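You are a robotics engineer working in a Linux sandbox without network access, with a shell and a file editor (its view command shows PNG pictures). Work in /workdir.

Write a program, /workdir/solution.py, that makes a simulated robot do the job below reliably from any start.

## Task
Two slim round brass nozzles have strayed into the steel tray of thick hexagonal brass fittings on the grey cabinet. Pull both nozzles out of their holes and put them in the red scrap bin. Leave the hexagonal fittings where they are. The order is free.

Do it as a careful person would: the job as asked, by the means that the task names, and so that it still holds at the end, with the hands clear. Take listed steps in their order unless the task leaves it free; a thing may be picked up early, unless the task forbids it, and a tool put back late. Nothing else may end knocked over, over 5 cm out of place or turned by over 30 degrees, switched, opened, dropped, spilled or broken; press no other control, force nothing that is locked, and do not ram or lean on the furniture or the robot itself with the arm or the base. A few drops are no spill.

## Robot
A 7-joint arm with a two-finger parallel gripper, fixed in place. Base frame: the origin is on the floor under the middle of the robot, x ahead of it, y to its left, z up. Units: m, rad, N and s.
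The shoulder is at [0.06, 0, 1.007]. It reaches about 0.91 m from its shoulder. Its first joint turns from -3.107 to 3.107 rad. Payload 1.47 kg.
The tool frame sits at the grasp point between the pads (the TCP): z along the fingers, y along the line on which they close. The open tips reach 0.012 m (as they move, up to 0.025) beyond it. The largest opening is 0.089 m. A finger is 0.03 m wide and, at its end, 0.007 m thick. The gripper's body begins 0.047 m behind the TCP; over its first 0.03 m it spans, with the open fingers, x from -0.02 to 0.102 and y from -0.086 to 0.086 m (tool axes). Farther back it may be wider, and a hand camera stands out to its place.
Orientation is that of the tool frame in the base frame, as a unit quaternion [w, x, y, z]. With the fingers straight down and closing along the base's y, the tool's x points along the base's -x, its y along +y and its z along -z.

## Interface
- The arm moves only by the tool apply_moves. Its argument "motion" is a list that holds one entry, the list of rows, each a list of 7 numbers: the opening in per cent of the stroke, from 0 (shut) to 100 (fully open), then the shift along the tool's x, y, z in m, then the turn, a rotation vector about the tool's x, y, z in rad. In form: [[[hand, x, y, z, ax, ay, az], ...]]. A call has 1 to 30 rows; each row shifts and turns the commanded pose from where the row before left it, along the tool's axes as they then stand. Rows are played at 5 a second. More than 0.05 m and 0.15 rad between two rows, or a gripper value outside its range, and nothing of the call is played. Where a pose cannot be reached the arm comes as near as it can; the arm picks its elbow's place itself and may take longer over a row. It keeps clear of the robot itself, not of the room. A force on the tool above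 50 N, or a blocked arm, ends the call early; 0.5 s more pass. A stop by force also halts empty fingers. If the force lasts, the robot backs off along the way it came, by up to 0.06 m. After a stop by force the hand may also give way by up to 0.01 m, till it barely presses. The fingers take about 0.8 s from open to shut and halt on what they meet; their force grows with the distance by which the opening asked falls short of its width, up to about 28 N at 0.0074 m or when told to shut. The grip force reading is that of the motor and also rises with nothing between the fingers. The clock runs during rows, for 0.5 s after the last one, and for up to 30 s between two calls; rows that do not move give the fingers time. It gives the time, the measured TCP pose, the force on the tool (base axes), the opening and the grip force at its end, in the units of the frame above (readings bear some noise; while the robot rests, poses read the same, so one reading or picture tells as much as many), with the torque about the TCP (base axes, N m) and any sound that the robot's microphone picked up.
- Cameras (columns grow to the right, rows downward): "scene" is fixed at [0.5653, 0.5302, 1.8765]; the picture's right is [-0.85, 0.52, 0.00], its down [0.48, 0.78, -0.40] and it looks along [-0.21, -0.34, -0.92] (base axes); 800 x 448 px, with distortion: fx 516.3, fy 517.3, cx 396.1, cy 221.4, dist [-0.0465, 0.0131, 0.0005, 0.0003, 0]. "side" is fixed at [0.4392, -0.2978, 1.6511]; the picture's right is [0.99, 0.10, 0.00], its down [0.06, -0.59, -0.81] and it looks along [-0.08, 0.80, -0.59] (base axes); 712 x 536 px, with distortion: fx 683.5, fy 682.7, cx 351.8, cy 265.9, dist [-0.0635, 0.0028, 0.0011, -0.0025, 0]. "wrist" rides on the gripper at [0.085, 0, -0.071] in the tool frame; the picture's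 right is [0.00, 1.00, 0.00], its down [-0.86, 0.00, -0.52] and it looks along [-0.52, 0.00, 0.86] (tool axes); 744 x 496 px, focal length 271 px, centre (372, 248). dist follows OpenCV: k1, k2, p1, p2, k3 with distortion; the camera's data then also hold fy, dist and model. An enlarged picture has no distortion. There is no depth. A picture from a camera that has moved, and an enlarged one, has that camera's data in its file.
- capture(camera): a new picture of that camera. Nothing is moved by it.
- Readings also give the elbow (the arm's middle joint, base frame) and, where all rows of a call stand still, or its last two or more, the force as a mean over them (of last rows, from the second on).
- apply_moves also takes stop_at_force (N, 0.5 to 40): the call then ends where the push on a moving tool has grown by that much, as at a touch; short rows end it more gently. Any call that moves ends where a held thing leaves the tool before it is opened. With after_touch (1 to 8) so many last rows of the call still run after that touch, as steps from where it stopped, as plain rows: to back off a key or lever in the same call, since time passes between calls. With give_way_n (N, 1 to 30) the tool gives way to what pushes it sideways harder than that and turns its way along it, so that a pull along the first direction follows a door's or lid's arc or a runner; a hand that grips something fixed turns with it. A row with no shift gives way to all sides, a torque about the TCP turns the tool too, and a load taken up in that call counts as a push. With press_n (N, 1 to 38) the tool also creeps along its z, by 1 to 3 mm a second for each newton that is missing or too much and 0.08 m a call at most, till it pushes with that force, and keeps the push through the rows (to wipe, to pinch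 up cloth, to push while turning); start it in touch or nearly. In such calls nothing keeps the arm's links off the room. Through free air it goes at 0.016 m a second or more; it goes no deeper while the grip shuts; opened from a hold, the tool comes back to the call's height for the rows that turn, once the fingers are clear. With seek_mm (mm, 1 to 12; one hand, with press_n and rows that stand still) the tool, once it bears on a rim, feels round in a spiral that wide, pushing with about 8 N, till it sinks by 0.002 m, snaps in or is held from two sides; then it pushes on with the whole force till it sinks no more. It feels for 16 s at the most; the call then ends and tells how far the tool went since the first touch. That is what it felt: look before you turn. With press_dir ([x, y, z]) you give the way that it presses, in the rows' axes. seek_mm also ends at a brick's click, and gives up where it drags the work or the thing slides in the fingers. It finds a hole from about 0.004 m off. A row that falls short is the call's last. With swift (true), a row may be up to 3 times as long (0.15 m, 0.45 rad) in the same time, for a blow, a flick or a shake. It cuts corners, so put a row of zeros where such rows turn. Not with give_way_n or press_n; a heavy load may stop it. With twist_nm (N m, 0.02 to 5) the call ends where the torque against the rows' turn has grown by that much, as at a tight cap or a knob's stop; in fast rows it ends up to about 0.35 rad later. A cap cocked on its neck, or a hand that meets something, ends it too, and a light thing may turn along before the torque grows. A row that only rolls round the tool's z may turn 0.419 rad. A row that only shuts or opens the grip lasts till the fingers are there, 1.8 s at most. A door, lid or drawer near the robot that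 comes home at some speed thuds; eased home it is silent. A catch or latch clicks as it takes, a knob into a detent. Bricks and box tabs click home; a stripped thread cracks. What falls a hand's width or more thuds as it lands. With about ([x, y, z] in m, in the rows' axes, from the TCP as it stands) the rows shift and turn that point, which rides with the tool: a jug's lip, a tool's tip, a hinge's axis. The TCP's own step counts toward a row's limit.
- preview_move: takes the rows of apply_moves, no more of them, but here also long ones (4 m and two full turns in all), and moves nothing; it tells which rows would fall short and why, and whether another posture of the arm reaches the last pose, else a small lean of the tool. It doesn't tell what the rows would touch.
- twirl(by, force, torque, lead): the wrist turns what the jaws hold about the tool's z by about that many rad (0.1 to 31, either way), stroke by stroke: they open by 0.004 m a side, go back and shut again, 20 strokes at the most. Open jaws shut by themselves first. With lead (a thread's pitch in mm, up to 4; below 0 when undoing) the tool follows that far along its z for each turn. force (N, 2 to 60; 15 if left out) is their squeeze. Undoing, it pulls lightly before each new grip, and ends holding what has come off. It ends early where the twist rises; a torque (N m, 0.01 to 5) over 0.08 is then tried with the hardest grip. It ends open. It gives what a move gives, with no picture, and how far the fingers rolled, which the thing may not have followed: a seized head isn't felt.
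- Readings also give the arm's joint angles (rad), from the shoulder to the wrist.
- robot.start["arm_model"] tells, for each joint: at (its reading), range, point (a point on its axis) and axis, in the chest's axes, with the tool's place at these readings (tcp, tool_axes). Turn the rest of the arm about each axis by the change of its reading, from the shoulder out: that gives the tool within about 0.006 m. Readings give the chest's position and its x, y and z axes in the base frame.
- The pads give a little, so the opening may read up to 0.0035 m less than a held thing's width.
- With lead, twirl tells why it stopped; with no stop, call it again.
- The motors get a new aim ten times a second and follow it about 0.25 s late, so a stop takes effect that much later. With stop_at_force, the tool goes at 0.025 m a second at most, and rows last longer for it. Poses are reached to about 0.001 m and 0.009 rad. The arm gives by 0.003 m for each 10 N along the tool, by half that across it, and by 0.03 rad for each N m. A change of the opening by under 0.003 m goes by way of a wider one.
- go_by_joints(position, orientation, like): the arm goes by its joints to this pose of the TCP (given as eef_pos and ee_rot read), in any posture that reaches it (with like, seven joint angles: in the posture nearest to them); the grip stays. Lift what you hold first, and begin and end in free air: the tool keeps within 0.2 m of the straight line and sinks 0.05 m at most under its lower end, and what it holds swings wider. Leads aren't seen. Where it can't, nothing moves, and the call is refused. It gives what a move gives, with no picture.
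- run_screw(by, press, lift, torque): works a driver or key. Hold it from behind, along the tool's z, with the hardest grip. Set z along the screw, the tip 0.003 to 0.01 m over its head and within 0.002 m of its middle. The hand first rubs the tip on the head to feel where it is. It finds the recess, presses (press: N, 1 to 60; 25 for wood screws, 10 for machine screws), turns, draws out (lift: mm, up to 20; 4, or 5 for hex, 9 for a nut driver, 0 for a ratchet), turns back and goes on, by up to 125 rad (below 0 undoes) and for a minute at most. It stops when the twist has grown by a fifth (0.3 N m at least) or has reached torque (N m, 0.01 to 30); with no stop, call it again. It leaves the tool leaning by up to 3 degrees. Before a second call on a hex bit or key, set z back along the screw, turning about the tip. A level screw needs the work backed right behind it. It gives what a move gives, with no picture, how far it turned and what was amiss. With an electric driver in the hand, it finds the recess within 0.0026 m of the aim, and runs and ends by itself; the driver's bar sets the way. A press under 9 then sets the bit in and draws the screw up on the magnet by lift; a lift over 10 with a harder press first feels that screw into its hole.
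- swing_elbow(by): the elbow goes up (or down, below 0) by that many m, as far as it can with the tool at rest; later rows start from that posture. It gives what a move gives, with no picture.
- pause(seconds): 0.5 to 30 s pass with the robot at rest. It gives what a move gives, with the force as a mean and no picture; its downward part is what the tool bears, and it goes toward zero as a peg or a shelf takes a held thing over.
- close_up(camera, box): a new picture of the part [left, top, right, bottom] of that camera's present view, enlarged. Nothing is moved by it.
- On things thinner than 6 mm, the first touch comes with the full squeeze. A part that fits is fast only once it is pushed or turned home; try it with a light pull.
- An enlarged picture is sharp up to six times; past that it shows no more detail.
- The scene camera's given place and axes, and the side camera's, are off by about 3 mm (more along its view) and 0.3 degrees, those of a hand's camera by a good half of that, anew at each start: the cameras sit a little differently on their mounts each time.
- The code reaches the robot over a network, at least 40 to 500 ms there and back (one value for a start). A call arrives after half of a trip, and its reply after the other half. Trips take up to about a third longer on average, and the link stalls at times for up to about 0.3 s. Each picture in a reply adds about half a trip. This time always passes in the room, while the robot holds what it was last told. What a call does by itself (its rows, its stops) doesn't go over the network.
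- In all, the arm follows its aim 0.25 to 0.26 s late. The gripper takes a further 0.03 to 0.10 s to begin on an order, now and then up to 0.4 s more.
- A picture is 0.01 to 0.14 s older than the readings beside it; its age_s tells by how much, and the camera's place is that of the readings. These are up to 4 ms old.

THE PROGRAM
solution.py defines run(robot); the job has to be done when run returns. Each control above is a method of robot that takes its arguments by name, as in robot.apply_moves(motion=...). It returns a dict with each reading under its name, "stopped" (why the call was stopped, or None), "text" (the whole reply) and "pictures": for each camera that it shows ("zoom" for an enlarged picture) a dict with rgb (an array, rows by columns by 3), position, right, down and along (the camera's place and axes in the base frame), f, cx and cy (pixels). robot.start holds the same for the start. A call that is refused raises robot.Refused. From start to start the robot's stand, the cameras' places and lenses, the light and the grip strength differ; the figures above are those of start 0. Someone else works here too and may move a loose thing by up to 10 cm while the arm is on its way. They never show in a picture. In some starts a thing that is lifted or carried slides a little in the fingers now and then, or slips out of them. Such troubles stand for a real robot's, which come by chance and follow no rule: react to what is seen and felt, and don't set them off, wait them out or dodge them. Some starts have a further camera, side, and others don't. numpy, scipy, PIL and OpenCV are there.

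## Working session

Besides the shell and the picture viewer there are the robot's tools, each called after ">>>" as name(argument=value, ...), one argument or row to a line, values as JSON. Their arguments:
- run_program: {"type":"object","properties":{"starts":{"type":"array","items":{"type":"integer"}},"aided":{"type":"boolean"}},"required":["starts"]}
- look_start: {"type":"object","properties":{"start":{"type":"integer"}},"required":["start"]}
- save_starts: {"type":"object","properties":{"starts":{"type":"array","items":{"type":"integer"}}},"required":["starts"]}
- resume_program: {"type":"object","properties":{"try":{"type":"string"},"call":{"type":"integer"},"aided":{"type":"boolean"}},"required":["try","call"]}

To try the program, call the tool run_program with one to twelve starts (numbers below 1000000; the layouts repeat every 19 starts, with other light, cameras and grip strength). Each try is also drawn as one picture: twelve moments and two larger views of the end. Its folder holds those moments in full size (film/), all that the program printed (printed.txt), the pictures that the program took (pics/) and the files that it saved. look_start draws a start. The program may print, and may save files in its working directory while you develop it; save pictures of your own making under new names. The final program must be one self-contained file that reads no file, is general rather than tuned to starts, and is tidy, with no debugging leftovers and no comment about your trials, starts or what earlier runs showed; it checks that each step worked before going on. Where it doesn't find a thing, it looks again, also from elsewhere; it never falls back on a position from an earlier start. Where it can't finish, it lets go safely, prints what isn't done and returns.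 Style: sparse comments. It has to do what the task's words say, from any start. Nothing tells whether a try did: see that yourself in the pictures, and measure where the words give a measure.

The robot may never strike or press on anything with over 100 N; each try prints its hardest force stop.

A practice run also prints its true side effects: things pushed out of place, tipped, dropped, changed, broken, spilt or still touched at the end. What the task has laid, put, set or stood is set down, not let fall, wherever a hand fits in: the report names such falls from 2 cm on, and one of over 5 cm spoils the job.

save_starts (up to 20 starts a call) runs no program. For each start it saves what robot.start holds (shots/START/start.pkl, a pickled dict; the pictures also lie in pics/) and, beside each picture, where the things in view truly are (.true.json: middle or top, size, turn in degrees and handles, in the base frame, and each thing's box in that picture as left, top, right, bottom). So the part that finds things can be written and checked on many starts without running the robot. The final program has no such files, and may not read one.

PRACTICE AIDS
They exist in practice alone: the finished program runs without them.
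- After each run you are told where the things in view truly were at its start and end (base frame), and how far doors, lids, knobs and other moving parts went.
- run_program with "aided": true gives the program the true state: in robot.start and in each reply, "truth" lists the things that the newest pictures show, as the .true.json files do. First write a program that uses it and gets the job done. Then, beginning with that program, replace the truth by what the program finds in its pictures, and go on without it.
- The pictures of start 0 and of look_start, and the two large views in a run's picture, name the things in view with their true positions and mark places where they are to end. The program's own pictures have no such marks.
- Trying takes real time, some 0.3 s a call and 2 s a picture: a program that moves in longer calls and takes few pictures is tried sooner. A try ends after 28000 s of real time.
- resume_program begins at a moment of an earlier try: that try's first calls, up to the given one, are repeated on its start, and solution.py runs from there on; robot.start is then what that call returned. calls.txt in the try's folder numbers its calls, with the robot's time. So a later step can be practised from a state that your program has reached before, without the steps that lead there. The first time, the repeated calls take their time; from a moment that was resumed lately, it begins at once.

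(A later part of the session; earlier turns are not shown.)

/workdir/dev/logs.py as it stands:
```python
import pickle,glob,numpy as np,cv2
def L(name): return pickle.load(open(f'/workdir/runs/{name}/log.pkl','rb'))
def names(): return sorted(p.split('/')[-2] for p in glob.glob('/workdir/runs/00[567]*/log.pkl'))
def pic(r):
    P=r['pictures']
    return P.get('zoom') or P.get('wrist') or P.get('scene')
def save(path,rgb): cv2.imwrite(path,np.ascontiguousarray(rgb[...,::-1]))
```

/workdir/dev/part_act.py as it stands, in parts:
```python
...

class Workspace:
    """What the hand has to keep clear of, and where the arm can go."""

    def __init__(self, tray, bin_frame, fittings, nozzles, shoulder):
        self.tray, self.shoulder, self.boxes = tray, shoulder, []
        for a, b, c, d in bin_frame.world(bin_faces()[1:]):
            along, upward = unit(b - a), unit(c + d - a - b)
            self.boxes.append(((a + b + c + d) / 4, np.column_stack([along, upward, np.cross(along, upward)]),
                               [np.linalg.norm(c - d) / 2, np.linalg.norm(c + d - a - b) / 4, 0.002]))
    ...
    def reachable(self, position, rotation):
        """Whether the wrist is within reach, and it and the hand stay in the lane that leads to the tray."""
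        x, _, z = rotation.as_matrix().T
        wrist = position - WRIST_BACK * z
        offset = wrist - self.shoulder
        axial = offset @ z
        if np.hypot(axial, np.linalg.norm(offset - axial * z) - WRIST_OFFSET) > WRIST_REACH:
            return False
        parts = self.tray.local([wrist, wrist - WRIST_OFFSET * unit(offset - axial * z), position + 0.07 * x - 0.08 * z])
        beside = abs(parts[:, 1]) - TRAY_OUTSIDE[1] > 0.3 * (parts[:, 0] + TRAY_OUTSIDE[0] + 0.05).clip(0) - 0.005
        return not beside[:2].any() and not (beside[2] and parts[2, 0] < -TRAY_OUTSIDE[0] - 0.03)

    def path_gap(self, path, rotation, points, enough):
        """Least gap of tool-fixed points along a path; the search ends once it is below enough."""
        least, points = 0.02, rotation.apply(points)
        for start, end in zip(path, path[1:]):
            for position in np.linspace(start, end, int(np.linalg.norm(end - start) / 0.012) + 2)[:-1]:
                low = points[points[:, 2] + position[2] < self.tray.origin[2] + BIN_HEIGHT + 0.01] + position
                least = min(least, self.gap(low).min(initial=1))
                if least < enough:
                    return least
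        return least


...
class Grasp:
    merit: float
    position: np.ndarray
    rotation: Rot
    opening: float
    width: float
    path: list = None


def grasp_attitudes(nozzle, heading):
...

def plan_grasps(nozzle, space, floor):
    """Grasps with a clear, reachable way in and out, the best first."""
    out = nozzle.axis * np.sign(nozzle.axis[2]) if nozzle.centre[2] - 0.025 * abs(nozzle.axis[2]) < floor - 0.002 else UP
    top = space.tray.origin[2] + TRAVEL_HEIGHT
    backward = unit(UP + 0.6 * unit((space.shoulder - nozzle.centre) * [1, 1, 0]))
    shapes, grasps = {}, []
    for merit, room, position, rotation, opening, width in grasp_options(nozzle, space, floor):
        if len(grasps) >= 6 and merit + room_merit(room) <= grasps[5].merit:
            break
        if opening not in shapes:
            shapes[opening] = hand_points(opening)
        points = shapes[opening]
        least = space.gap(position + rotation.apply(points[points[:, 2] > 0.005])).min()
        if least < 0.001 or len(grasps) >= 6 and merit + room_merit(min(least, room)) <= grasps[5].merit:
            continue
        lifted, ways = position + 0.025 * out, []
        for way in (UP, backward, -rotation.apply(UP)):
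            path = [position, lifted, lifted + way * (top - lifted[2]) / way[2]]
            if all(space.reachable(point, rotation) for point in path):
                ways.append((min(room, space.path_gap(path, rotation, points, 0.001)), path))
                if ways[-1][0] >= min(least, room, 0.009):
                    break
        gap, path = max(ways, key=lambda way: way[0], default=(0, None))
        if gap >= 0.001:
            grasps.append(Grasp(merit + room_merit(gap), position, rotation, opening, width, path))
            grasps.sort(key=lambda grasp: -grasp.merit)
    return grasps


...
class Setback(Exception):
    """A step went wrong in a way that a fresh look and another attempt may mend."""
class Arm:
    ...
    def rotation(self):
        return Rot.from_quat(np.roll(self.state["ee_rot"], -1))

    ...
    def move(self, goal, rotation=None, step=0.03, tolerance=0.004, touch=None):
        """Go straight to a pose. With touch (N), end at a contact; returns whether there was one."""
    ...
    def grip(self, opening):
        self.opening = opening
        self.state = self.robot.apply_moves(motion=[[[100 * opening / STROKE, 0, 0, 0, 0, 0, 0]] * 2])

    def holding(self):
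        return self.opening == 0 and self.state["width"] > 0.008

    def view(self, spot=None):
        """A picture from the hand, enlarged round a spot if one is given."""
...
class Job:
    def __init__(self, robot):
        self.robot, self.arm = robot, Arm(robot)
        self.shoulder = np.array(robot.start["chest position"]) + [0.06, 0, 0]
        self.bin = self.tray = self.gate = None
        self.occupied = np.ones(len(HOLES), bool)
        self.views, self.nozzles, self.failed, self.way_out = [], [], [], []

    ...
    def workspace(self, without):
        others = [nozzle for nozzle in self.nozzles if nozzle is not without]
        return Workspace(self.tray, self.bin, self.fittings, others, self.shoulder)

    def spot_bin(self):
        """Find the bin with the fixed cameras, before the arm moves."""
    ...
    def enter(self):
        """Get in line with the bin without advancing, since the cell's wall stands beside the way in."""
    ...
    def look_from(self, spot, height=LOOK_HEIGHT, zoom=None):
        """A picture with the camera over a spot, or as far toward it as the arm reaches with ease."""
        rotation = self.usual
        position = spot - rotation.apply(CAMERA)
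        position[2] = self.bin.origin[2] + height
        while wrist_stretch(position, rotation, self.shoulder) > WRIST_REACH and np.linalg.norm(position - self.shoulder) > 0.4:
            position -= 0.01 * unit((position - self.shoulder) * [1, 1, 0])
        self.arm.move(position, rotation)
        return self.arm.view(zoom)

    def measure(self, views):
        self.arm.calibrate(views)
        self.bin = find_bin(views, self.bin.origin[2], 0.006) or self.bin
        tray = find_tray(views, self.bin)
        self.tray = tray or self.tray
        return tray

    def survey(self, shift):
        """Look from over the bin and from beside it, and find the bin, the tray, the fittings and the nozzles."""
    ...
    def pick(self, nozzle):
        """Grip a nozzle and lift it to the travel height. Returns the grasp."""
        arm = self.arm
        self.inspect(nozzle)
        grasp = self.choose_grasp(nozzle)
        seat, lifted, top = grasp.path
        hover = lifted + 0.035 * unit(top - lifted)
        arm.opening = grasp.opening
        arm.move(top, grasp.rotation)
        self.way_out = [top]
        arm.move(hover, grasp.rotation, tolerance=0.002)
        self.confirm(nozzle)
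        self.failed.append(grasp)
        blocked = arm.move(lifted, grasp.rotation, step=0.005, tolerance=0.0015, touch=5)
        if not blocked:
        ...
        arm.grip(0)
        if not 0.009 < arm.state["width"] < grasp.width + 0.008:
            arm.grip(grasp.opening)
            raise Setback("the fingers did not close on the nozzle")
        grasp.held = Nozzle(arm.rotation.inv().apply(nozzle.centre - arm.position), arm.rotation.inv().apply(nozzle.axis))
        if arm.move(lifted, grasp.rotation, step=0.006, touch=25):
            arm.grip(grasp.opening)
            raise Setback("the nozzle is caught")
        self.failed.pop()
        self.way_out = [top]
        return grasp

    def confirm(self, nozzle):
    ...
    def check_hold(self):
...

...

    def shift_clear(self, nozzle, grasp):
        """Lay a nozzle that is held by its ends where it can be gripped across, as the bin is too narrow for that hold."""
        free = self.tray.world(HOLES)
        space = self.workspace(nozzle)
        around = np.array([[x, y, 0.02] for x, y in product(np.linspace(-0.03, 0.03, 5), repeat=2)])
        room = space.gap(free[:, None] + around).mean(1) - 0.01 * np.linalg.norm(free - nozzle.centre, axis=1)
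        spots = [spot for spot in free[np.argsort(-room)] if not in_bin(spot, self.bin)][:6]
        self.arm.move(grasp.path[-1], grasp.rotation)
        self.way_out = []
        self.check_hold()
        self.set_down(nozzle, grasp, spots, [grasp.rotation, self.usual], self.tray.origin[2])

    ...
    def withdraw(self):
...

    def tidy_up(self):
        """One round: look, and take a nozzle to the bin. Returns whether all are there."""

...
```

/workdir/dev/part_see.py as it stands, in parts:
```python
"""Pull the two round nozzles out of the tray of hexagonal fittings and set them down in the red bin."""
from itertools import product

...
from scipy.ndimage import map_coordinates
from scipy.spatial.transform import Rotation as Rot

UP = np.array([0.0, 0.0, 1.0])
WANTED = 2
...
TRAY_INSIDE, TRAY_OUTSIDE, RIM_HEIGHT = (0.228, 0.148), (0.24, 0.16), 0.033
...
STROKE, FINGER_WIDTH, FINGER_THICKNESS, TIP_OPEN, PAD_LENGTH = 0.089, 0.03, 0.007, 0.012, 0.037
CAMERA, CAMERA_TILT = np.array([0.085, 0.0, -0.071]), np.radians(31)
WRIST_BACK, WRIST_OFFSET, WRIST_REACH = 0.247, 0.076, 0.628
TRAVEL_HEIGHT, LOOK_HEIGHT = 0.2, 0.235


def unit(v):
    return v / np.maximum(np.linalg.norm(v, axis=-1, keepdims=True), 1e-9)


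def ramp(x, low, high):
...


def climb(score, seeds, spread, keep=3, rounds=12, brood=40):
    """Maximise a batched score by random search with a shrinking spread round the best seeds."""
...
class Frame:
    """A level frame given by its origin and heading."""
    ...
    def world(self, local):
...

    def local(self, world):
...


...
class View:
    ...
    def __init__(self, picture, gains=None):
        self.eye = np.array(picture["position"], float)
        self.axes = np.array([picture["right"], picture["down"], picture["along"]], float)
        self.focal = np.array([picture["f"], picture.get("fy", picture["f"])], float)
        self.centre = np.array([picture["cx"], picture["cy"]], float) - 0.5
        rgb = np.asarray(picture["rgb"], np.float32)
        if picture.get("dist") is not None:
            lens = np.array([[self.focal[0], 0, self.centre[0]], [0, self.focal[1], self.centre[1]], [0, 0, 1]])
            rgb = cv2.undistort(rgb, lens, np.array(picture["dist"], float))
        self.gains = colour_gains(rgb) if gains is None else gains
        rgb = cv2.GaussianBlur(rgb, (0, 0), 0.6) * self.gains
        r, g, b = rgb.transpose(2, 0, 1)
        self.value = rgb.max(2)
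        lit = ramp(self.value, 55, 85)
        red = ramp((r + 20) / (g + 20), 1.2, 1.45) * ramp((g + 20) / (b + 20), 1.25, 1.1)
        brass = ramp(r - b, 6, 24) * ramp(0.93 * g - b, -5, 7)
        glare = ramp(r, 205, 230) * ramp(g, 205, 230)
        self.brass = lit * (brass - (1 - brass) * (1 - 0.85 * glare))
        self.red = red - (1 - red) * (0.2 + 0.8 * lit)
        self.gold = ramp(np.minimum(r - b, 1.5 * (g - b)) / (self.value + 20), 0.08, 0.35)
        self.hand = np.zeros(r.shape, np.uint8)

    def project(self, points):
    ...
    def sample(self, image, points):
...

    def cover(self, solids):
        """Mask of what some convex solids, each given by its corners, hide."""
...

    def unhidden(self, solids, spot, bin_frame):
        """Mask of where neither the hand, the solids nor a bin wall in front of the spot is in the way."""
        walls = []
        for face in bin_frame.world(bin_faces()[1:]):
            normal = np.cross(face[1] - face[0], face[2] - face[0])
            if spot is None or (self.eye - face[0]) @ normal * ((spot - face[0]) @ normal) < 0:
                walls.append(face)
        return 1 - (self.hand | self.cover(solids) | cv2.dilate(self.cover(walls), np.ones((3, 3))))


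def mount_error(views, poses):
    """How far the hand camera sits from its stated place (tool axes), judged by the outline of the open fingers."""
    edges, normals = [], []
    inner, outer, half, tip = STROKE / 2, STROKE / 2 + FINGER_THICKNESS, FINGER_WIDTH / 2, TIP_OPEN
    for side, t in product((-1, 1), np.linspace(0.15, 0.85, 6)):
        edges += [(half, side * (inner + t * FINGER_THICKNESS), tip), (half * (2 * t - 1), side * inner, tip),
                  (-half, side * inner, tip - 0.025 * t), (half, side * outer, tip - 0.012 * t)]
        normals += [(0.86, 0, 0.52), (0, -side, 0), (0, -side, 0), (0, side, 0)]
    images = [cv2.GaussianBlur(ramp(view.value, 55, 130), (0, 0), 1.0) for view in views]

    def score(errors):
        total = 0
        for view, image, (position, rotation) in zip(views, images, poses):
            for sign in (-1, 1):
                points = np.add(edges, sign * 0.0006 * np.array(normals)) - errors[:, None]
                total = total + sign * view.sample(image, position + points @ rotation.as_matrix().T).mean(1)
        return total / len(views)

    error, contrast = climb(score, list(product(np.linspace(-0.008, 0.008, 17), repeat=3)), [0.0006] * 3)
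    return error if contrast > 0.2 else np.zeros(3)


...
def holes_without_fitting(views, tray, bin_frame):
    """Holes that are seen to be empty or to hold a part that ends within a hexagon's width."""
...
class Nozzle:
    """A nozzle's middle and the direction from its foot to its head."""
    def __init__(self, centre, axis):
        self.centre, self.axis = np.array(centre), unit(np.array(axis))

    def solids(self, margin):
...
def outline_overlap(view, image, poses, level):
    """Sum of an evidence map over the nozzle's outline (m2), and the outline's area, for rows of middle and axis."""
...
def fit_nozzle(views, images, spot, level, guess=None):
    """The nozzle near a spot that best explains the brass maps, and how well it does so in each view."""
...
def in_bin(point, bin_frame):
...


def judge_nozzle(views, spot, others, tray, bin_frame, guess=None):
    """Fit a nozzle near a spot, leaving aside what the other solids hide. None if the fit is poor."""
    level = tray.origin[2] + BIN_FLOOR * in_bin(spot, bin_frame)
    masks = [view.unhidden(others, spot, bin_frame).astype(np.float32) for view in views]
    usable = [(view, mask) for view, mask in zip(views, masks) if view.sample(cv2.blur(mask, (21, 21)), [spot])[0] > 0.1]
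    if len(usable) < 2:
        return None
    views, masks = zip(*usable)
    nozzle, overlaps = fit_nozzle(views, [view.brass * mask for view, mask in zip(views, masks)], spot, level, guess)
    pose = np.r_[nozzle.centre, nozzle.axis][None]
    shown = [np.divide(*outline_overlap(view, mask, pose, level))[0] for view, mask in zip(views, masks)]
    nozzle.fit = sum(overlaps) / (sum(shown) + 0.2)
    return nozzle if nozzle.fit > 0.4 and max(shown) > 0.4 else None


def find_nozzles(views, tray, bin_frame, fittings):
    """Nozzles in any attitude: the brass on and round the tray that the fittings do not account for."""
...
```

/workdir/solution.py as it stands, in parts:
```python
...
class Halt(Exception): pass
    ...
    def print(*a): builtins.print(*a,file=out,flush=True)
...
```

```bash
cd /workdir/dev && python - <<'E'
s=open('part_see.py').read()+open('part_act.py').read()
def rep(a,b,n=1):
    global s
    assert s.count(a)>=1,a
    s=s.replace(a,b)
rep("from itertools import product","from dataclasses import dataclass\nfrom itertools import product")
rep("from scipy.spatial.transform","from scipy.spatial import cKDTree\nfrom scipy.spatial.transform")
rep("def mount_error(views, poses):","def mount_error(views):")
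rep("for view, image, (position, rotation) in zip(views, images, poses):\n","for view, image in zip(views, images):\n            position, rotation = view.tool\n")
rep("        self.hand = np.zeros(r.shape, np.uint8)\n","        self.hand, self.tool = np.zeros(r.shape, np.uint8), None\n")
rep("if spot is None or (self.eye","if (self.eye")
rep("    if len(usable) < 2:","    if not usable:")
rep('''        self.centre, self.axis = np.array(centre), unit(np.array(axis))
''','''        self.centre, self.axis, self.fit = np.array(centre), unit(np.array(axis)), 0.0
''')
rep('''class Workspace:''','''def wrist_joints(position, rotation, shoulder):
    """Where the last joint and the wrist's middle are, with the wrist swung toward the shoulder."""
    z = rotation.apply(UP)
    last = position - WRIST_BACK * z
    toward = shoulder - last
    return last, last + WRIST_OFFSET * unit(toward - (toward @ z) * z)


def in_reach(position, rotation, shoulder):
    return np.linalg.norm(wrist_joints(position, rotation, shoulder)[1] - shoulder) < WRIST_REACH


class Workspace:''')
a=s.index("        x, _, z = rotation.as_matrix().T"); b=s.index("    def path_gap")
s=s[:a]+'''        x, y, _ = self.tray.local([*wrist_joints(position, rotation, self.shoulder), position + rotation.apply(CAMERA)]).T
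        lane = TRAY_OUTSIDE[1] - 0.005 + np.array([0.3, 0.3, 2.0]) * (x + TRAY_OUTSIDE[0] + 0.06).clip(0)
        return in_reach(position, rotation, self.shoulder) and (abs(y) < lane).all()

'''+s[b:]
rep("while wrist_stretch(position, rotation, self.shoulder) > WRIST_REACH and np.linalg.norm(position - self.shoulder) > 0.4:",
    "while not in_reach(position, rotation, self.shoulder) and np.linalg.norm((position - self.shoulder)[:2]) > 0.3:")
rep('''    path: list = None
''','''    path: list
    held: Nozzle = None
''')
rep("def plan_grasps(nozzle, space, floor):","def plan_grasps(nozzle, space, floor, failed):")
rep('''        if opening not in shapes:''','''        merit -= 0.5 * sum(np.linalg.norm(position - old.position) < 0.015 and (rotation.inv() * old.rotation).magnitude() < 0.3
                           for old in failed)
        if opening not in shapes:''')
rep('''        self.failed.pop()
        self.way_out = [top]
        return grasp
''','''        self.failed.pop()
        self.load, self.way_out = (nozzle, grasp), [top]
        self.withdraw()
''')
rep('''"""Grip a nozzle and lift it to the travel height. Returns the grasp."""''','''"""Grip a nozzle and lift it to the travel height."""''')
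rep('''        arm = self.arm
        arm.move(grasp.path[-1], grasp.rotation)
        self.way_out = []
        self.check_hold()
        view''','''        view''')
rep('''        self.arm.move(grasp.path[-1], grasp.rotation)
        self.way_out = []
        self.check_hold()
''','')
rep("self.bin = self.tray = self.gate = None","self.bin = self.tray = self.gate = self.load = None")
rep('''    def shift_clear(self, nozzle, grasp):
        """Lay a nozzle that is held by its ends where it can be gripped across, as the bin is too narrow for that hold."""
''','''    def put_on_tray(self, nozzle, grasp):
        """Set the held nozzle down on the roomiest part of the plate."""
''')
a=s.index("    def tidy_up")
s=s[:a]+'''    def strays(self):
        """Nozzles outside the bin: those that have given less trouble first, and standing before lying."""
        def trouble(nozzle):
            return sum(np.linalg.norm(nozzle.centre - spot) < 0.02 for spot in self.tried), -round(nozzle.axis[2])

        return sorted((nozzle for nozzle in self.nozzles if not in_bin(nozzle.centre, self.bin)), key=trouble)

    def binned(self):
        return sum(in_bin(nozzle.centre, self.bin) for nozzle in self.nozzles)

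    def clear_tray(self):
        """Look, and carry a nozzle over, until a look shows both in the bin."""
        fruitless = 0
        for _ in range(MAX_ROUNDS):
            try:
                if not self.arm.holding():
                    fruitless += 1
                    self.survey(LOOK_SHIFTS[fruitless - 1])
                    if self.binned() == WANTED:
                        return
                    if not self.strays():
                        raise Setback("a nozzle is not to be seen")
                    fruitless = 0
                    nozzle = self.strays()[0]
                    self.tried.append(nozzle.centre)
                    self.pick(nozzle)
                self.check_hold()
                nozzle, grasp = self.load
                # Held by its ends, a nozzle keeps the hand too wide for the bin: lay it out for a grip across.
                (self.put_on_tray if grasp.width > 0.03 else self.put_in_bin)(nozzle, grasp)
            except Setback as setback:
                print("Setback:", setback)
                self.withdraw()
                if fruitless == len(LOOK_SHIFTS):
                    return

    def leave(self):
        self.withdraw()
        if self.arm.holding():
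            self.put_on_tray(*self.load)
        if self.gate:
            self.arm.opening = STROKE
            self.look_from(self.bin.origin) if False else None
            self.arm.move(*self.gate)


def run(robot):
    job = Job(robot)
    try:
        job.spot_bin()
        job.enter()
        job.clear_tray()
    except (Setback, robot.Refused) as trouble:
        print("Giving up:", trouble)
    try:
        job.leave()
    except (Setback, robot.Refused) as trouble:
        print("The arm could not be brought clear:", trouble)
    if job.binned() == WANTED:
        print("Both nozzles are in the scrap bin.")
    else:
        print(f"Not done: {job.binned()} of {WANTED} nozzles were last seen in the scrap bin.")
'''
rep('''            self.look_from(self.bin.origin) if False else None
''','')
rep("self.views, self.nozzles, self.failed, self.way_out = [], [], [], []","self.views, self.nozzles, self.tried, self.failed, self.way_out = [], [], [], [], []")
rep("TRAVEL_HEIGHT, LOOK_HEIGHT = 0.2, 0.235\n","TRAVEL_HEIGHT, LOOK_HEIGHT = 0.2, 0.235\nLOOK_SHIFTS = [(0, 0, 0), (0.04, -0.03, 0), (-0.04, 0.02, 0), (0.08, 0, 0)]\nMAX_ROUNDS = 20\n")
open('main.py','w').write(s)
E
cat > wrap.py <<'E'


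# ---- development wrapper ----
import pickle as _pickle, time as _time, traceback as _tb
_run = run
_OPT = __OPT__


class _Spy:
    def __init__(self, robot):
        self._r, self.start, self.Refused = robot, robot.start, robot.Refused
        self.log, self.out = [('start', robot.start)], open('out.txt', 'w')
        self.last, self.truth, self.n = robot.start, robot.start.get('truth'), 0

    def say(self, *a):
        print(*a, file=self.out, flush=True)

    def __getattr__(self, name):
        def call(**kw):
            r = getattr(self._r, name)(**kw)
            self.n += 1
            if name == 'apply_moves':
                self.last = r
                self.say(self.n, 'move', len(kw['motion'][0]), kw.get('stop_at_force', ''), 't', r['time'], self.uv(r['eef_pos']), 'F', r['force'], 'w', r['width'], (r['stopped'] or '')[:50], 'SHORT' if 'out of reach' in r['text'] else '')
            elif name == 'preview_move':
                self.say(self.n, 'preview', r['text'][:200])
            else:
                self.truth = r.get('truth')
                self.log.append((name, {**self.last, **r}))
                self.say(self.n, name, len(self.log) - 1)
            return r
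        return call

    def uv(self, p):
        s = np.sqrt(.5)
        p = np.array(p) - getattr(self, 'O', np.zeros(3))
        return np.round([s * (p[0] + p[1]), s * (p[1] - p[0]), p[2]], 4).tolist()


def run(robot):
    spy = _Spy(robot)
    def ax(a): return np.round([(a[0] + a[1]) * .7071, (a[1] - a[0]) * .7071, a[2]], 2).tolist()
    def tell(job, tag):
        spy.say('  ', tag, 'bin', spy.uv(job.bin.origin), round(np.degrees(job.bin.yaw), 1), 'tray', spy.uv(job.tray.origin), round(np.degrees(job.tray.yaw), 1), 'occ', job.occupied.sum())
        for n in job.nozzles: spy.say('     seen', spy.uv(n.centre), ax(n.axis), round(n.fit, 2))
        for t in spy.truth or []:
            if 'noz' in t['name']: spy.say('     true', spy.uv(t['centre']), t['tilt'])
    def hook(name, after):
        f = getattr(Job, name)
        def g(self, *a):
            t = _time.time(); r = f(self, *a); after(self, r, *a); spy.say('   (%s %.1fs)' % (name, _time.time() - t)); return r
        setattr(Job, name, g)
    def origin(job, r):
        b = job.bin.origin
        stands = np.array([[.382, .387], [.382, .458], [.418, .422], [.489, .422], [.418, .351], [.454, .387], [.4535, .458], [.418, .422]])
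        A = b[:2] - np.array([.054 + .171, .054 - .171]) * .7071
        T = [t['centre'] for t in spy.truth or [] if 'noz' in t['name']]
        if len(T) == 2: A = np.array(min(T, key=lambda c: c[0]))[:2]
        spy.O = np.r_[A, 0]
    hook('spot_bin', origin)
    hook('survey', lambda j, r, *a: tell(j, 'SURVEY'))
    hook('inspect', lambda j, r, *a: tell(j, 'INSPECT'))
    hook('choose_grasp', lambda j, g, *a: spy.say('   GRASP', round(g.merit, 2), spy.uv(g.position), 'x', ax(g.rotation.as_matrix()[:, 0]), 'z', ax(g.rotation.as_matrix()[:, 2]), 'open', round(g.opening, 3), g.width, 'top', spy.uv(g.path[-1])))
    if _OPT.get('drop'):
        rng = np.random.default_rng(int(1e6 * abs(robot.start['eef_pos'][0] + robot.start['force'][0]) + 1e3 * robot.start['pictures']['scene']['f']) + _OPT.get('seed', 0))
        put, left = Job.put_in_bin, [_OPT['drop']]
        def dropping(self, nozzle, grasp):
            if left[0] > 0:
                left[0] -= 1
                u, v, z = [rng.uniform(*_OPT.get(k, d)) for k, d in (('u', (-.02, .12)), ('v', (-.04, .01)), ('z', (1.06, 1.13)))]
                p = self.tray.world([u - .1665, v + .111, 0]); p[2] = 1.166
                self.arm.move(p, self.usual); self.way_out = [p.copy()]; p[2] = z; self.arm.move(p)
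                spy.say('   DROP', spy.uv(p)); self.arm.grip(.04)
                raise Setback('test drop')
            return put(self, nozzle, grasp)
        Job.put_in_bin = dropping
    init = Setback.__init__
    def noisy(self, *a): spy.say('   SETBACK', *a); init(self, *a)
    Setback.__init__ = noisy
    try:
        _run(spy)
    except Exception:
        spy.say(_tb.format_exc()); print('CRASH', _tb.format_exc()[-300:])
    _pickle.dump(spy.log, open('log.pkl', 'wb'))
E
cat > build.sh <<'E'
#!/bin/bash
# build.sh [opts-dict] -> dev build; build.sh final -> plain
cd /workdir/dev
if [ "$1" = final ]; then cp main.py ../solution.py; else python - "$1" <<'P'
import sys
open('../solution.py','w').write(open('main.py').read()+open('wrap.py').read().replace('__OPT__',sys.argv[1] or '{}'))
P
fi
E
chmod +x build.sh; ./build.sh; cat > t_plan.py <<'E'
import sys,time
from logs import *
from main import *
cv2.setNumThreads(1)
np.set_printoptions(suppress=True,linewidth=200,precision=3)
class Fake:
    def __init__(s,start): s.start=start
    def capture(s,camera): return s.cur
def views(arm,rs):
    V=[]
    for r in rs:
        arm.state=r; arm.robot.cur={'pictures':{'wrist':pic(r)}}; V.append(arm.view())
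    return V
if __name__=='__main__':
  for n in sys.argv[1:]:
    l=dict(L(n)); job=Job(Fake(l['start'])); job.spot_bin()
    N=sorted([np.array(t['centre']) for t in l['survey2']['truth'] if 'noz' in t['name']],key=lambda c:c[0]); F=Frame(N[0][0],N[0][1],0,np.pi/4)
    for K in(('survey1','survey2'),('end1','end2')):
        V=views(job.arm,[l[k] for k in K]); job.measure(V); job.occupied&=~holes_without_fitting(V,job.tray,job.bin); t0=time.time()
        job.nozzles=find_nozzles(V,job.tray,job.bin,job.fittings)
        print(n,K[0],job.occupied.sum(),'%.1fs'%(time.time()-t0),[(F.local(t['centre']),t['tilt']) for t in l[K[1]]['truth'] if 'noz' in t['name']])
        for z in job.nozzles:
            t0=time.time(); G=[] if in_bin(z.centre,job.bin) else plan_grasps(z,job.workspace(z),job.tray.origin[2],[])
            print('   ',F.local(z.centre),z.axis@F.axes,'%.2f'%z.fit,'%.1fs'%(time.time()-t0),*([round(G[0].merit,2),F.local(G[0].position),G[0].rotation.as_matrix()[:,0]@F.axes,G[0].rotation.as_matrix()[:,2]@F.axes,round(G[0].opening,3),G[0].width] if G else []))
E
python t_plan.py 006_start22 006_start29 007_start38 006_start13 006_start24 007_start37 005_start13 005_start0
```

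```text
006_start22 survey1 42 1.3s [(array([ 0.111, -0.001,  0.979]), 0), (array([0.   , 0.   , 0.979]), 0)]
    [ 0.    -0.     0.981] [-0.44   0.141 -0.887] 0.75 2.9s 2.77 [ 0.    -0.002  1.002] [ 0.846 -0.164  0.507] [ 0.515  0.005 -0.857] 0.036 0.022
    [ 0.111 -0.002  0.98 ] [-0.009 -0.109  0.994] 0.58 1.2s 3.01 [ 0.108 -0.006  1.006] [0.916 0.208 0.343] [ 0.309  0.182 -0.934] 0.04 0.016
006_start22 end1 42 1.6s [(array([ 0.151, -0.026,  0.977]), 97), (array([ 0.081, -0.174,  0.995]), 0)]
    [ 0.153 -0.025  0.973] [ 0.94   0.313 -0.138] 0.82 0.9s 1.07 [ 0.142 -0.028  0.996] [0.979 0.074 0.19 ] [ 0.191  0.002 -0.982] 0.036 0.022
    [ 0.082 -0.173  0.987] [ 0.011  0.131 -0.991] 0.80 0.0s
006_start29 survey1 42 1.1s [(array([0.111, 0.001, 0.979]), 0), (array([0.   , 0.   , 0.979]), 0)]
    [-0.001  0.001  0.981] [-0.428  0.155 -0.891] 0.74 2.1s 2.77 [-0.    -0.001  1.002] [ 0.843 -0.184  0.506] [ 0.515  0.001 -0.857] 0.036 0.022
    [ 0.111 -0.     0.98 ] [ 0.044 -0.042  0.998] 0.72 1.0s 2.92 [ 0.109 -0.001  1.006] [ 0.929 -0.104  0.356] [ 0.358  0.001 -0.934] 0.03 0.016
006_start29 end1 42 1.5s [(array([0.11 , 0.001, 0.979]), 0), (array([0.082, 0.014, 0.977]), 97)]
    [0.082 0.014 0.974] [-0.961 -0.244  0.133] 0.84 0.9s 1.6 [0.062 0.007 0.996] [0.957 0.226 0.183] [ 0.165  0.095 -0.982] 0.024 0.016
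    [ 0.111 -0.     0.979] [ 0.02  -0.007  1.   ] 0.75 1.3s 2.74 [ 0.111 -0.     1.012] [ 0.813 -0.459  0.358] [ 0.31  -0.179 -0.934] 0.03 0.016
007_start38 survey1 42 1.2s [(array([ 0.111, -0.001,  0.979]), 0), (array([0.   , 0.   , 0.979]), 0)]
    [ 0.111 -0.002  0.981] [-0.032 -0.157  0.987] 0.71 1.8s 2.97 [ 0.106 -0.005  1.006] [ 0.856 -0.054  0.514] [ 0.515  0.    -0.857] 0.04 0.016
    [-0.001 -0.001  0.982] [-0.403  0.162 -0.901] 0.70 3.7s 2.76 [-0.001 -0.003  1.003] [ 0.841 -0.196  0.505] [ 0.515  0.    -0.857] 0.036 0.022
007_start38 end1 42 1.5s [(array([ 0.111, -0.001,  0.979]), 0), (array([ 0.078, -0.037,  0.974]), 91)]
    [ 0.078 -0.038  0.975] [ 0.98  -0.094  0.178] 0.83 4.9s 1.62 [ 0.078 -0.036  0.997] [ 0.98  -0.094  0.175] [ 0.166 -0.094 -0.982] 0.03 0.022
    [ 0.111 -0.002  0.98 ] [ 0.012 -0.077  0.997] 0.70 1.9s 2.93 [ 0.111 -0.005  1.007] [0.567 0.801 0.19 ] [ 0.094  0.166 -0.982] 0.04 0.016
006_start13 survey1 42 1.2s [(array([0.111, 0.001, 0.979]), 0), (array([0.   , 0.   , 0.979]), 0)]
    [ 0.003 -0.     0.979] [ 0.075 -0.018 -0.997] 0.76 2.6s 2.84 [ 0.003 -0.     0.995] [ 0.228  0.974 -0.   ] [ 0. -0. -1.] 0.046 0.022
    [ 0.111 -0.     0.979] [ 0.035 -0.055  0.998] 0.74 1.1s 2.92 [ 0.108 -0.001  1.006] [ 0.925 -0.132  0.355] [ 0.358  0.003 -0.934] 0.03 0.016
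006_start13 end1 42 1.9s [(array([0.111, 0.001, 0.979]), 0), (array([0.077, 0.006, 0.974]), 91)]
    [0.078 0.008 0.973] [ 0.65   0.747 -0.143] 0.84 0.7s 1.6 [ 0.057 -0.011  0.998] [ 0.644  0.763 -0.064] [ 0.097 -0.164 -0.982] 0.041 0.0166
    [0.111 0.    0.98 ] [ 0.037 -0.039  0.999] 0.72 1.1s 2.93 [ 0.108 -0.     1.006] [ 0.93  -0.092  0.357] [ 0.358  0.004 -0.934] 0.03 0.016
006_start24 survey1 42 1.3s [(array([0.111, 0.001, 0.979]), 0), (array([0.   , 0.   , 0.979]), 0)]
    [0.001 0.001 0.982] [-0.396  0.196 -0.897] 0.76 3.3s 2.71 [ 0.001 -0.002  1.003] [ 0.834 -0.234  0.5  ] [ 0.515  0.005 -0.857] 0.036 0.022
    [ 0.112 -0.001  0.98 ] [ 0.001 -0.074  0.997] 0.69 1.4s 3.02 [ 0.111 -0.003  1.007] [0.976 0.127 0.176] [ 0.164  0.097 -0.982] 0.04 0.016
006_start24 end1 42 2.0s [(array([0.107, 0.028, 0.991]), 34), (array([ 0.08 , -0.172,  0.995]), 0)]
    [0.11  0.03  0.985] [0.075 0.589 0.805] 0.84 6.5s 1.84 [0.109 0.043 1.009] [0.643 0.498 0.582] [ 0.669  0.004 -0.743] 0.04 0.016
    [ 0.081 -0.171  0.985] [ 0.018  0.154 -0.988] 0.81 0.0s
007_start37 survey1 42 1.5s [(array([ 0.111, -0.001,  0.979]), 0), (array([0.   , 0.   , 0.979]), 0)]
    [ 0.111 -0.001  0.979] [ 0.101 -0.05   0.994] 0.76 1.5s 2.98 [ 0.112 -0.003  1.006] [0.971 0.156 0.179] [ 0.165  0.095 -0.982] 0.04 0.016
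    [-0.     0.     0.981] [-0.444  0.156 -0.882] 0.73 3.2s 2.82 [ 0.003 -0.001  0.996] [ 0.944 -0.331  0.   ] [-0. -0. -1.] 0.036 0.022
007_start37 end1 42 2.0s [(array([ 0.122, -0.049,  0.991]), 180), (array([ 0.081, -0.174,  0.995]), 0)]
    [ 0.081 -0.172  0.984] [-0.007  0.088 -0.996] 0.75 0.0s
    [ 0.124 -0.048  0.979] [-0.014 -0.156 -0.988] 0.62 7.2s 2.6 [ 0.119 -0.043  0.999] [ 0.739 -0.169  0.652] [ 0.578 -0.336 -0.743] 0.036 0.022
005_start13 survey1 42 1.3s [(array([0.111, 0.001, 0.979]), 0), (array([0.   , 0.   , 0.979]), 0)]
    [-0.001  0.001  0.981] [-0.429  0.168 -0.887] 0.76 3.4s 2.77 [ 0.002 -0.     0.996] [ 0.931 -0.364  0.   ] [ 0. -0. -1.] 0.036 0.022
    [ 0.111 -0.     0.979] [ 0.044 -0.074  0.996] 0.72 1.0s 2.98 [ 0.109 -0.003  1.005] [0.902 0.256 0.348] [ 0.309  0.181 -0.934] 0.04 0.016
005_start13 end1 42 1.7s [(array([0.111, 0.001, 0.979]), 0), (array([0.023, 0.013, 0.976]), 106)]
    [0.023 0.014 0.974] [ 0.797 -0.603  0.019] 0.80 0.9s 2.02 [ 0.041 -0.     0.992] [ 0.798 -0.603  0.   ] [ 0. -0. -1.] 0.03 0.016
    [ 0.111 -0.     0.979] [ 0.022 -0.054  0.998] 0.71 1.4s 2.92 [ 0.108 -0.001  1.006] [ 0.925 -0.133  0.355] [ 0.358  0.003 -0.934] 0.03 0.016
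005_start0 survey1 42 1.5s [(array([ 0.111, -0.001,  0.979]), 0), (array([0.   , 0.   , 0.979]), 0)]
    [ 0.112 -0.     0.979] [0.098 0.006 0.995] 0.79 2.5s 2.96 [ 0.11  -0.     1.006] [0.933 0.022 0.358] [ 0.358  0.004 -0.934] 0.04 0.016
    [ 0.004 -0.001  0.979] [ 0.091 -0.027 -0.995] 0.76 4.0s 2.82 [ 0.004 -0.001  0.995] [ 0.287  0.958 -0.   ] [ 0. -0. -1.] 0.046 0.022
005_start0 end1 42 2.0s [(array([ 0.03 , -0.173,  0.995]), 0), (array([ 0.08 , -0.173,  0.995]), 0)]
    [ 0.031 -0.171  0.985] [ 0.075  0.149 -0.986] 0.78 0.0s
    [ 0.081 -0.172  0.986] [ 0.015  0.074 -0.997] 0.78 0.0s
```

```bash
cd /workdir/dev && cat > ed.py <<'E'
class Ed:
    def __init__(s,p='/workdir/dev/main.py'): s.p=p; s.s=open(p).read()
    def rep(s,a,b):
        assert s.s.count(a)==1,(s.s.count(a),a); s.s=s.s.replace(a,b)
    def between(s,a,b,new):
        i=s.s.index(a); j=s.s.index(b,i); s.s=s.s[:i]+new+s.s[j:]
    def save(s): open(s.p,'w').write(s.s)
E
python - <<'E'
from ed import Ed
e=Ed()
e.between("def fit_nozzle","def in_bin",'''def fit_nozzle(views, images, spot, level, holes):
    """The nozzle near a spot that best explains the brass maps, resting on a level that has some holes."""
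    images = [cv2.GaussianBlur(image, (0, 0), 0.0009 * view.focal[0] / np.linalg.norm(spot - view.eye))
              for view, image in zip(views, images)]

    def score(poses):
        axes = unit(poses[:, 3:])
        rise = axes[:, 2:]
        bottoms = poses[:, 2:3] + RING_AT * rise - RING_RADIUS * np.sqrt((1 - rise ** 2).clip(0))
        lowest = poses[:, :2] + RING_AT[bottoms.argmin(1), None] * axes[:, :2]
        off_hole = np.linalg.norm(lowest[:, None] - holes[:, :2], axis=2).min(1, initial=1)
        may_sink = 0.001 + (0.003 + 0.008 * abs(rise[:, 0]) ** 3) * ramp(off_hole, 0.011, 0.004)
        height = bottoms.min(1) - level
        overlap = np.mean([outline_overlap(view, image, poses, level)[0] for view, image in zip(views, images)], 0)
        return overlap - 0.03 * (-height - may_sink).clip(0) - 0.003 * height.clip(0) + 4e-6 * rise[:, 0]

    attitudes = [(UP, 0.013), (UP, 0.025), (-UP, 0.013), (-UP, 0.025)]
    attitudes += [([np.cos(a), np.sin(a), rise], 0.01 + 0.01 * abs(rise))
                  for a in np.radians(range(0, 360, 30)) for rise in (-1, 0, 1)]
    seeds = []
    for axis, height in attitudes:
        trials = np.array([[spot[0] + dx, spot[1] + dy, level + height, *unit(np.array(axis))]
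                           for dx, dy in product(np.linspace(-0.018, 0.018, 9 if axis[0] == axis[1] == 0 else 6), repeat=2)])
        seeds.append(trials[score(trials).argmax()])
    pose, _ = climb(score, seeds, [0.003] * 3 + [0.15] * 3, keep=10, rounds=8, brood=30)
    axis = unit(pose[3:])
    pose, _ = climb(score, [np.r_[pose[:3] + shift * axis, sign * axis] for sign, shift in ((1, 0), (-1, 0))],
                    [0.0015] * 3 + [0.09] * 3, keep=2, brood=60)
    return Nozzle(pose[:3], pose[3:])


''')
e.between("def judge_nozzle","def find_nozzles",'''def agreement(nozzle, views, masks, level):
    """For each view, the brass evidence within the nozzle's outline and the share of that outline in sight."""
    pose = np.r_[nozzle.centre, nozzle.axis][None]
    return np.array([[np.divide(*outline_overlap(view, image, pose, level))[0] for image in (view.brass * mask, mask)]
                     for view, mask in zip(views, masks)]).T


def judge_nozzle(views, spot, others, tray, bin_frame):
    """Fit a nozzle near a spot, leaving aside what the other solids hide. None if the fit is poor."""
    binned = in_bin(spot, bin_frame)
    level, holes = tray.origin[2] + BIN_FLOOR * binned, tray.world(HOLES[:0] if binned else HOLES)
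    masks = [view.unhidden(others, spot, bin_frame) for view in views]
    usable = [(view, mask) for view, mask in zip(views, masks) if view.sample(cv2.blur(mask, (21, 21)), [spot])[0] > 0.1]
    if not usable:
        return None
    views, masks = zip(*usable)
    nozzle = fit_nozzle(views, [view.brass * mask for view, mask in usable], spot, level, holes)
    brass, shown = agreement(nozzle, views, masks, level)
    nozzle.fit = brass.sum() / (shown.sum() + 0.2)
    return nozzle if nozzle.fit > 0.4 and shown.max() > 0.4 else None


''')
e.rep("return 1 - (self.hand | self.cover(solids) | cv2.dilate(self.cover(walls), np.ones((3, 3))))","return np.float32(1 - (self.hand | self.cover(solids) | cv2.dilate(self.cover(walls), np.ones((3, 3)))))")
e.between("        mask = view.unhidden([], nozzle.centre","            raise Setback(\"the nozzle has moved\")",'''        brass, shown = agreement(nozzle, [view], [view.unhidden([], nozzle.centre, self.bin)], self.tray.origin[2])
        if shown[0] > 0.3 and brass[0] < 0.25 * shown[0]:
''')
e.rep("- 0.1 * turn - 0.15 * lean","- 0.15 * turn - 0.3 * lean")
e.rep("if not 0.009 < arm.state[\"width\"] < grasp.width + 0.008:","if not 0.009 < arm.state[\"width\"] < max(grasp.width + 0.004, 0.026):")
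e.save()
E
./build.sh
```

```text
(no output)
```

>>> run_program(
  starts=[0,42,61],
  aided=true,
)

```text
start 0: the program ran to its end; ended at 151 s after 73 calls; force stops 0; side effects: none; picture: runs/010_start0/film.png
truly, at the start (base frame, m): brass nozzle middle [0.461, 0.465, 0.979], turned -135.0 degrees; scrap bin middle [0.543, 0.303, 1.028], turned -45.0 degrees; brass nozzle middle [0.382, 0.387, 0.979], turned -135.0 degrees
truly, at the end (base frame, m): brass nozzle middle [0.532, 0.292, 0.995], turned -136.0 degrees; scrap bin middle [0.543, 0.303, 1.028], turned -45.0 degrees; brass nozzle middle [0.564, 0.324, 0.995], turned -136.0 degrees
Both nozzles are in the scrap bin.

start 42: the program ran to its end; ended at 130 s after 64 calls; force stops 0; side effects: none; picture: runs/010_start42/film.png
truly, at the start (base frame, m): brass nozzle middle [0.461, 0.465, 0.979], turned -135.0 degrees; scrap bin middle [0.543, 0.303, 1.028], turned -45.0 degrees; brass nozzle middle [0.382, 0.387, 0.979], turned -135.0 degrees
truly, at the end (base frame, m): brass nozzle middle [0.532, 0.293, 0.995], turned -135.0 degrees; scrap bin middle [0.543, 0.303, 1.028], turned -45.0 degrees; brass nozzle middle [0.565, 0.324, 0.995], turned -134.0 degrees
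Both nozzles are in the scrap bin.

start 61: the program ran to its end; ended at 143 s after 68 calls; force stops 0; side effects: none; picture: runs/010_start61/film.png
truly, at the start (base frame, m): brass nozzle middle [0.461, 0.465, 0.979], turned -135.0 degrees; scrap bin middle [0.543, 0.303, 1.028], turned -45.0 degrees; brass nozzle middle [0.382, 0.387, 0.979], turned -135.0 degrees; brass fitting middle [0.513, 0.517, 0.979], turned 98.0 degrees; brass fitting middle [0.538, 0.492, 0.979], turned -22.0 degrees; brass fitting middle [0.565, 0.466, 0.979], turned 47.0 degrees; brass fitting middle [0.538, 0.544, 0.979], turned 164.0 degrees; brass fitting middle [0.591, 0.44, 0.979], turned -78.0 degrees; brass fitting middle [0.564, 0.517, 0.979], turned 32.0 degrees; finished parts tray middle [0.578, 0.426, 0.965], turned -135.0 degrees
truly, at the end (base frame, m): brass nozzle middle [0.532, 0.293, 0.995], turned -135.0 degrees; scrap bin middle [0.543, 0.303, 1.028], turned -45.0 degrees; brass nozzle middle [0.563, 0.324, 0.995], turned -134.0 degrees
Both nozzles are in the scrap bin.
```

```bash
cd /workdir && cat runs/010_start0/out.txt | cut -c1-170; head -12 runs/010_start42/out.txt | cut -c1-170; grep -h SETB runs/010*/out.txt
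```

```text
   (spot_bin 4.5s)
1 move 2  t 4.0 [-0.2454, -0.1727, 1.3281] F [0.0, 0.6, 0.5] w 0.089  
2 move 19  t 8.6 [-0.2456, -0.1727, 1.3259] F [0.0, -0.1, -0.5] w 0.089  
3 move 2  t 9.7 [-0.2464, -0.1723, 1.3261] F [-1.1, -0.6, 0.0] w 0.089  
4 move 11  t 12.6 [0.0373, -0.1761, 1.2044] F [-0.2, -0.1, -0.4] w 0.089  
5 move 1  t 13.6 [0.035, -0.1746, 1.1983] F [0.2, -0.8, 0.8] w 0.089  
6 capture 1
7 move 5  t 18.1 [0.0871, -0.0402, 1.2017] F [0.3, 0.5, 0.5] w 0.089  
8 capture 2
9 move 5  t 20.3 [-0.0363, -0.038, 1.2032] F [0.0, 0.0, 0.0] w 0.089  
10 capture 3
   SURVEY bin [0.0528, -0.1729, 0.9647] 44.9 tray [0.1674, -0.1102, 0.9647] 44.9 occ 42
     seen [0.0009, 0.0002, 0.9782] [-0.04, 0.02, 1.0] 0.89
     seen [0.1115, -0.0004, 0.978] [0.02, 0.02, 1.0] 0.86
     true [0.111, -0.0007, 0.979] 0
     true [0.0, 0.0, 0.979] 0
   (survey 25.9s)
11 move 3  t 31.1 [-0.0028, 0.0005, 1.1658] F [-0.3, 0.1, -0.3] w 0.089  
12 close_up 4
   INSPECT bin [0.0528, -0.1729, 0.9647] 44.9 tray [0.1674, -0.1102, 0.9647] 44.9 occ 42
     seen [0.0007, -0.0, 0.9783] [0.0, 0.0, 1.0] 0.89
     seen [0.1115, -0.0004, 0.978] [0.02, 0.02, 1.0] 0.86
     true [0.111, -0.0007, 0.979] 0
     true [0.0, 0.0, 0.979] 0
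   (inspect 9.7s)
13 preview every row is in reach
   GRASP 2.99 [-0.0039, 0.0, 1.004] x [0.86, -0.0, 0.52] z [0.52, -0.0, -0.86] open 0.04 0.016 top [-0.0039, 0.0, 1.1647]
   (choose_grasp 5.7s)
14 move 1  t 37.3 [-0.0041, 0.001, 1.1645] F [-0.1, -0.5, -0.5] w 0.0404  
15 move 4  t 38.9 [-0.0066, -0.0005, 1.063] F [0.8, -1.0, 0.4] w 0.0404  
16 move 1  t 39.8 [-0.0035, -0.0004, 1.0634] F [-0.8, 0.0, 0.6] w 0.0404  
17 close_up 5
18 move 7 5 t 42.3 [-0.0035, -0.0002, 1.0296] F [-0.8, -0.4, -0.1] w 0.0404  
19 move 9 4 t 44.8 [-0.0045, 0.0004, 1.0042] F [0.2, -1.0, 0.6] w 0.0404  
20 move 2  t 46.3 [-0.0044, 0.0014, 1.0066] F [-0.4, -0.8, 3.0] w 0.0157  
21 move 4 25 t 47.9 [-0.0035, -0.0001, 1.0254] F [0.8, -0.4, -1.3] w 0.0157  
22 move 5  t 49.7 [-0.0076, -0.0007, 1.1653] F [0.4, 0.3, -1.3] w 0.0157  
23 move 7  t 51.8 [0.0617, -0.172, 1.1651] F [0.2, 1.3, -0.9] w 0.0157  
24 move 1  t 52.8 [0.0566, -0.1739, 1.1651] F [1.1, 0.7, -0.5] w 0.0157  
25 capture 6
26 move 1  t 56.1 [0.0771, -0.1703, 1.1629] F [-0.1, -0.1, -1.8] w 0.0157  
27 move 1  t 57.0 [0.0763, -0.1733, 1.1658] F [0.6, 0.3, -1.0] w 0.0157  
28 move 1  t 58.8 [0.078, -0.1708, 1.1648] F [0.4, 0.1, -0.6] w 0.0157  
29 move 3  t 60.9 [0.0794, -0.1712, 1.0791] F [1.0, 0.2, -1.4] w 0.0157  
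30 move 1  t 61.8 [0.0774, -0.1718, 1.0784] F [0.3, 0.6, -0.8] w 0.0157  
31 move 9 3 t 64.3 [0.0767, -0.1731, 1.0371] F [-0.2, -0.3, -0.9] w 0.0157  
32 move 14 3 t 67.1 [0.0776, -0.1728, 1.0226] F [0.2, 0.8, 0.4] w 0.0157 stopped in row 10: the force on the tool changed b 
33 move 2  t 68.4 [0.0776, -0.1728, 1.0226] F [0.1, 0.6, 0.2] w 0.0281  
34 move 5  t 70.2 [0.0774, -0.1745, 1.1642] F [0.4, 0.8, -0.2] w 0.0281  
35 move 2  t 71.9 [0.0772, -0.1747, 1.1648] F [-0.8, 0.2, -0.7] w 0.0889  
36 move 2  t 73.0 [0.0369, -0.1706, 1.2001] F [-0.2, 0.1, -0.2] w 0.0889  
37 capture 7
38 move 5  t 75.1 [0.0862, -0.0402, 1.2017] F [0.1, 0.1, 0.3] w 0.0889  
39 capture 8
40 move 4  t 77.1 [-0.0335, -0.0371, 1.1957] F [0.7, -0.3, -0.4] w 0.0889  
41 move 1  t 78.0 [-0.0332, -0.0384, 1.2004] F [-0.2, -0.8, -0.6] w 0.0889  
42 capture 9
   SURVEY bin [0.0536, -0.1732, 0.9643] 44.9 tray [0.1666, -0.1105, 0.9643] 44.9 occ 42
     seen [0.1119, -0.0003, 0.9781] [0.08, 0.03, 1.0] 0.84
     seen [0.0847, -0.1728, 0.9928] [0.01, -0.03, 1.0] 0.8
     true [0.111, -0.0007, 0.979] 0
     true [0.0841, -0.1732, 0.995] 0
   (survey 21.8s)
43 move 5  t 90.3 [0.1038, 0.0011, 1.1659] F [-0.3, -1.0, 0.4] w 0.0889  
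44 close_up 10
   INSPECT bin [0.0536, -0.1732, 0.9643] 44.9 tray [0.1666, -0.1105, 0.9643] 44.9 occ 42
     seen [0.1119, -0.0002, 0.9778] [0.0, 0.0, 1.0] 0.84
     seen [0.0847, -0.1728, 0.9928] [0.01, -0.03, 1.0] 0.8
     true [0.111, -0.0007, 0.979] 0
     true [0.0841, -0.1732, 0.995] 0
   (inspect 8.6s)
45 preview every row is in reach
   GRASP 2.99 [0.1073, -0.0002, 1.0035] x [0.86, -0.0, 0.52] z [0.52, -0.0, -0.86] open 0.03 0.016 top [0.1073, -0.0002, 1.1643]
   (choose_grasp 4.9s)
46 move 1  t 96.3 [0.1076, 0.0003, 1.1642] F [-0.1, 0.6, 1.1] w 0.0296  
47 move 4  t 98.5 [0.1071, -0.0002, 1.062] F [-0.8, 0.3, 0.5] w 0.0296  
48 close_up 11
49 move 7 5 t 101.0 [0.1088, 0.0016, 1.0298] F [0.4, -0.2, 0.1] w 0.0296  
50 move 1 5 t 101.9 [0.1073, -0.0008, 1.0284] F [0.7, -0.4, -0.6] w 0.0296  
51 move 9 4 t 104.4 [0.1084, -0.0001, 1.0032] F [0.3, 0.3, -0.7] w 0.0296  
52 move 2  t 105.7 [0.1078, -0.0005, 1.0073] F [-1.7, -1.6, 5.4] w 0.0156  
53 move 4 25 t 107.3 [0.1073, -0.0004, 1.0241] F [-0.4, -0.8, -0.5] w 0.0156  
54 move 1 25 t 108.3 [0.1072, -0.0004, 1.0287] F [-0.1, 0.3, -0.7] w 0.0156  
55 move 5  t 110.0 [0.106, 0.0015, 1.1648] F [0.1, -0.6, -0.7] w 0.0156  
56 move 7  t 112.2 [0.0563, -0.1751, 1.1655] F [0.9, -0.1, -0.8] w 0.0156  
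57 capture 12
58 move 1  t 116.1 [0.0356, -0.1724, 1.1651] F [0.0, -0.5, -0.5] w 0.0156  
59 move 3  t 117.4 [0.0337, -0.1763, 1.0768] F [-0.4, -0.4, -0.5] w 0.0156  
60 move 1  t 118.4 [0.035, -0.1726, 1.0781] F [-1.2, -0.3, -0.4] w 0.0156  
61 move 8 3 t 120.7 [0.0369, -0.1727, 1.0383] F [0.1, 0.1, -1.7] w 0.0156  
62 move 14 3 t 123.5 [0.0349, -0.1736, 1.0234] F [1.1, 1.1, 0.7] w 0.0156 stopped in row 11: the force on the tool changed b 
63 move 2  t 125.0 [0.0349, -0.1736, 1.0235] F [-0.7, 0.3, 0.6] w 0.0283  
64 move 5  t 126.8 [0.0342, -0.1757, 1.1638] F [0.2, 0.4, 0.5] w 0.0283  
65 move 2  t 128.5 [0.0342, -0.1756, 1.1648] F [0.1, -0.3, 0.3] w 0.089  
66 move 2  t 129.6 [0.037, -0.1726, 1.1983] F [0.0, 0.5, 0.3] w 0.089  
67 capture 13
68 move 5  t 131.7 [0.0885, -0.0344, 1.1982] F [0.1, -0.2, 0.0] w 0.089  
69 move 1  t 132.7 [0.0873, -0.0388, 1.2002] F [-0.1, -0.1, -0.7] w 0.089  
70 capture 14
71 move 4  t 134.5 [-0.0321, -0.0392, 1.1974] F [0.3, 0.6, -0.4] w 0.089  
72 capture 15
   SURVEY bin [0.0534, -0.1726, 0.9643] 44.9 tray [0.1664, -0.11, 0.9643] 44.9 occ 42
     seen [0.04, -0.173, 0.9927] [-0.01, -0.03, 1.0] 0.85
     seen [0.0849, -0.1724, 0.9927] [0.02, -0.02, 1.0] 0.81
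     true [0.0389, -0.1732, 0.995] 0
     true [0.0841, -0.1732, 0.995] 0
   (survey 29.2s)
73 move 10  t 150.6 [-0.2565, -0.1737, 1.3274] F [0.8, 0.0, 0.7] w 0.089  
   (spot_bin 2.8s)
1 move 2  t 4.1 [-0.3124, 0.1759, 1.2825] F [-0.5, -0.5, 0.1] w 0.0887  
2 move 6  t 5.9 [-0.3137, 0.0211, 1.2804] F [0.0, -0.4, 0.2] w 0.0887  
3 move 7  t 7.9 [-0.2548, -0.1699, 1.2833] F [-0.1, 0.4, 0.3] w 0.0887  
4 move 19  t 12.3 [-0.2545, -0.1701, 1.2833] F [0.6, 0.5, -0.2] w 0.0887  
5 move 2  t 13.3 [-0.2545, -0.1696, 1.2834] F [-0.6, -0.3, 0.2] w 0.0887  
6 move 11  t 16.1 [0.0392, -0.172, 1.2048] F [-0.2, -0.6, -0.7] w 0.0887  
7 capture 1
8 move 5  t 20.4 [0.0849, -0.0392, 1.2028] F [1.0, -0.8, 0.7] w 0.0887  
9 capture 2
10 move 4  t 22.1 [-0.0353, -0.0391, 1.204] F [0.3, -0.9, -0.2] w 0.0887  
11 capture 3
```

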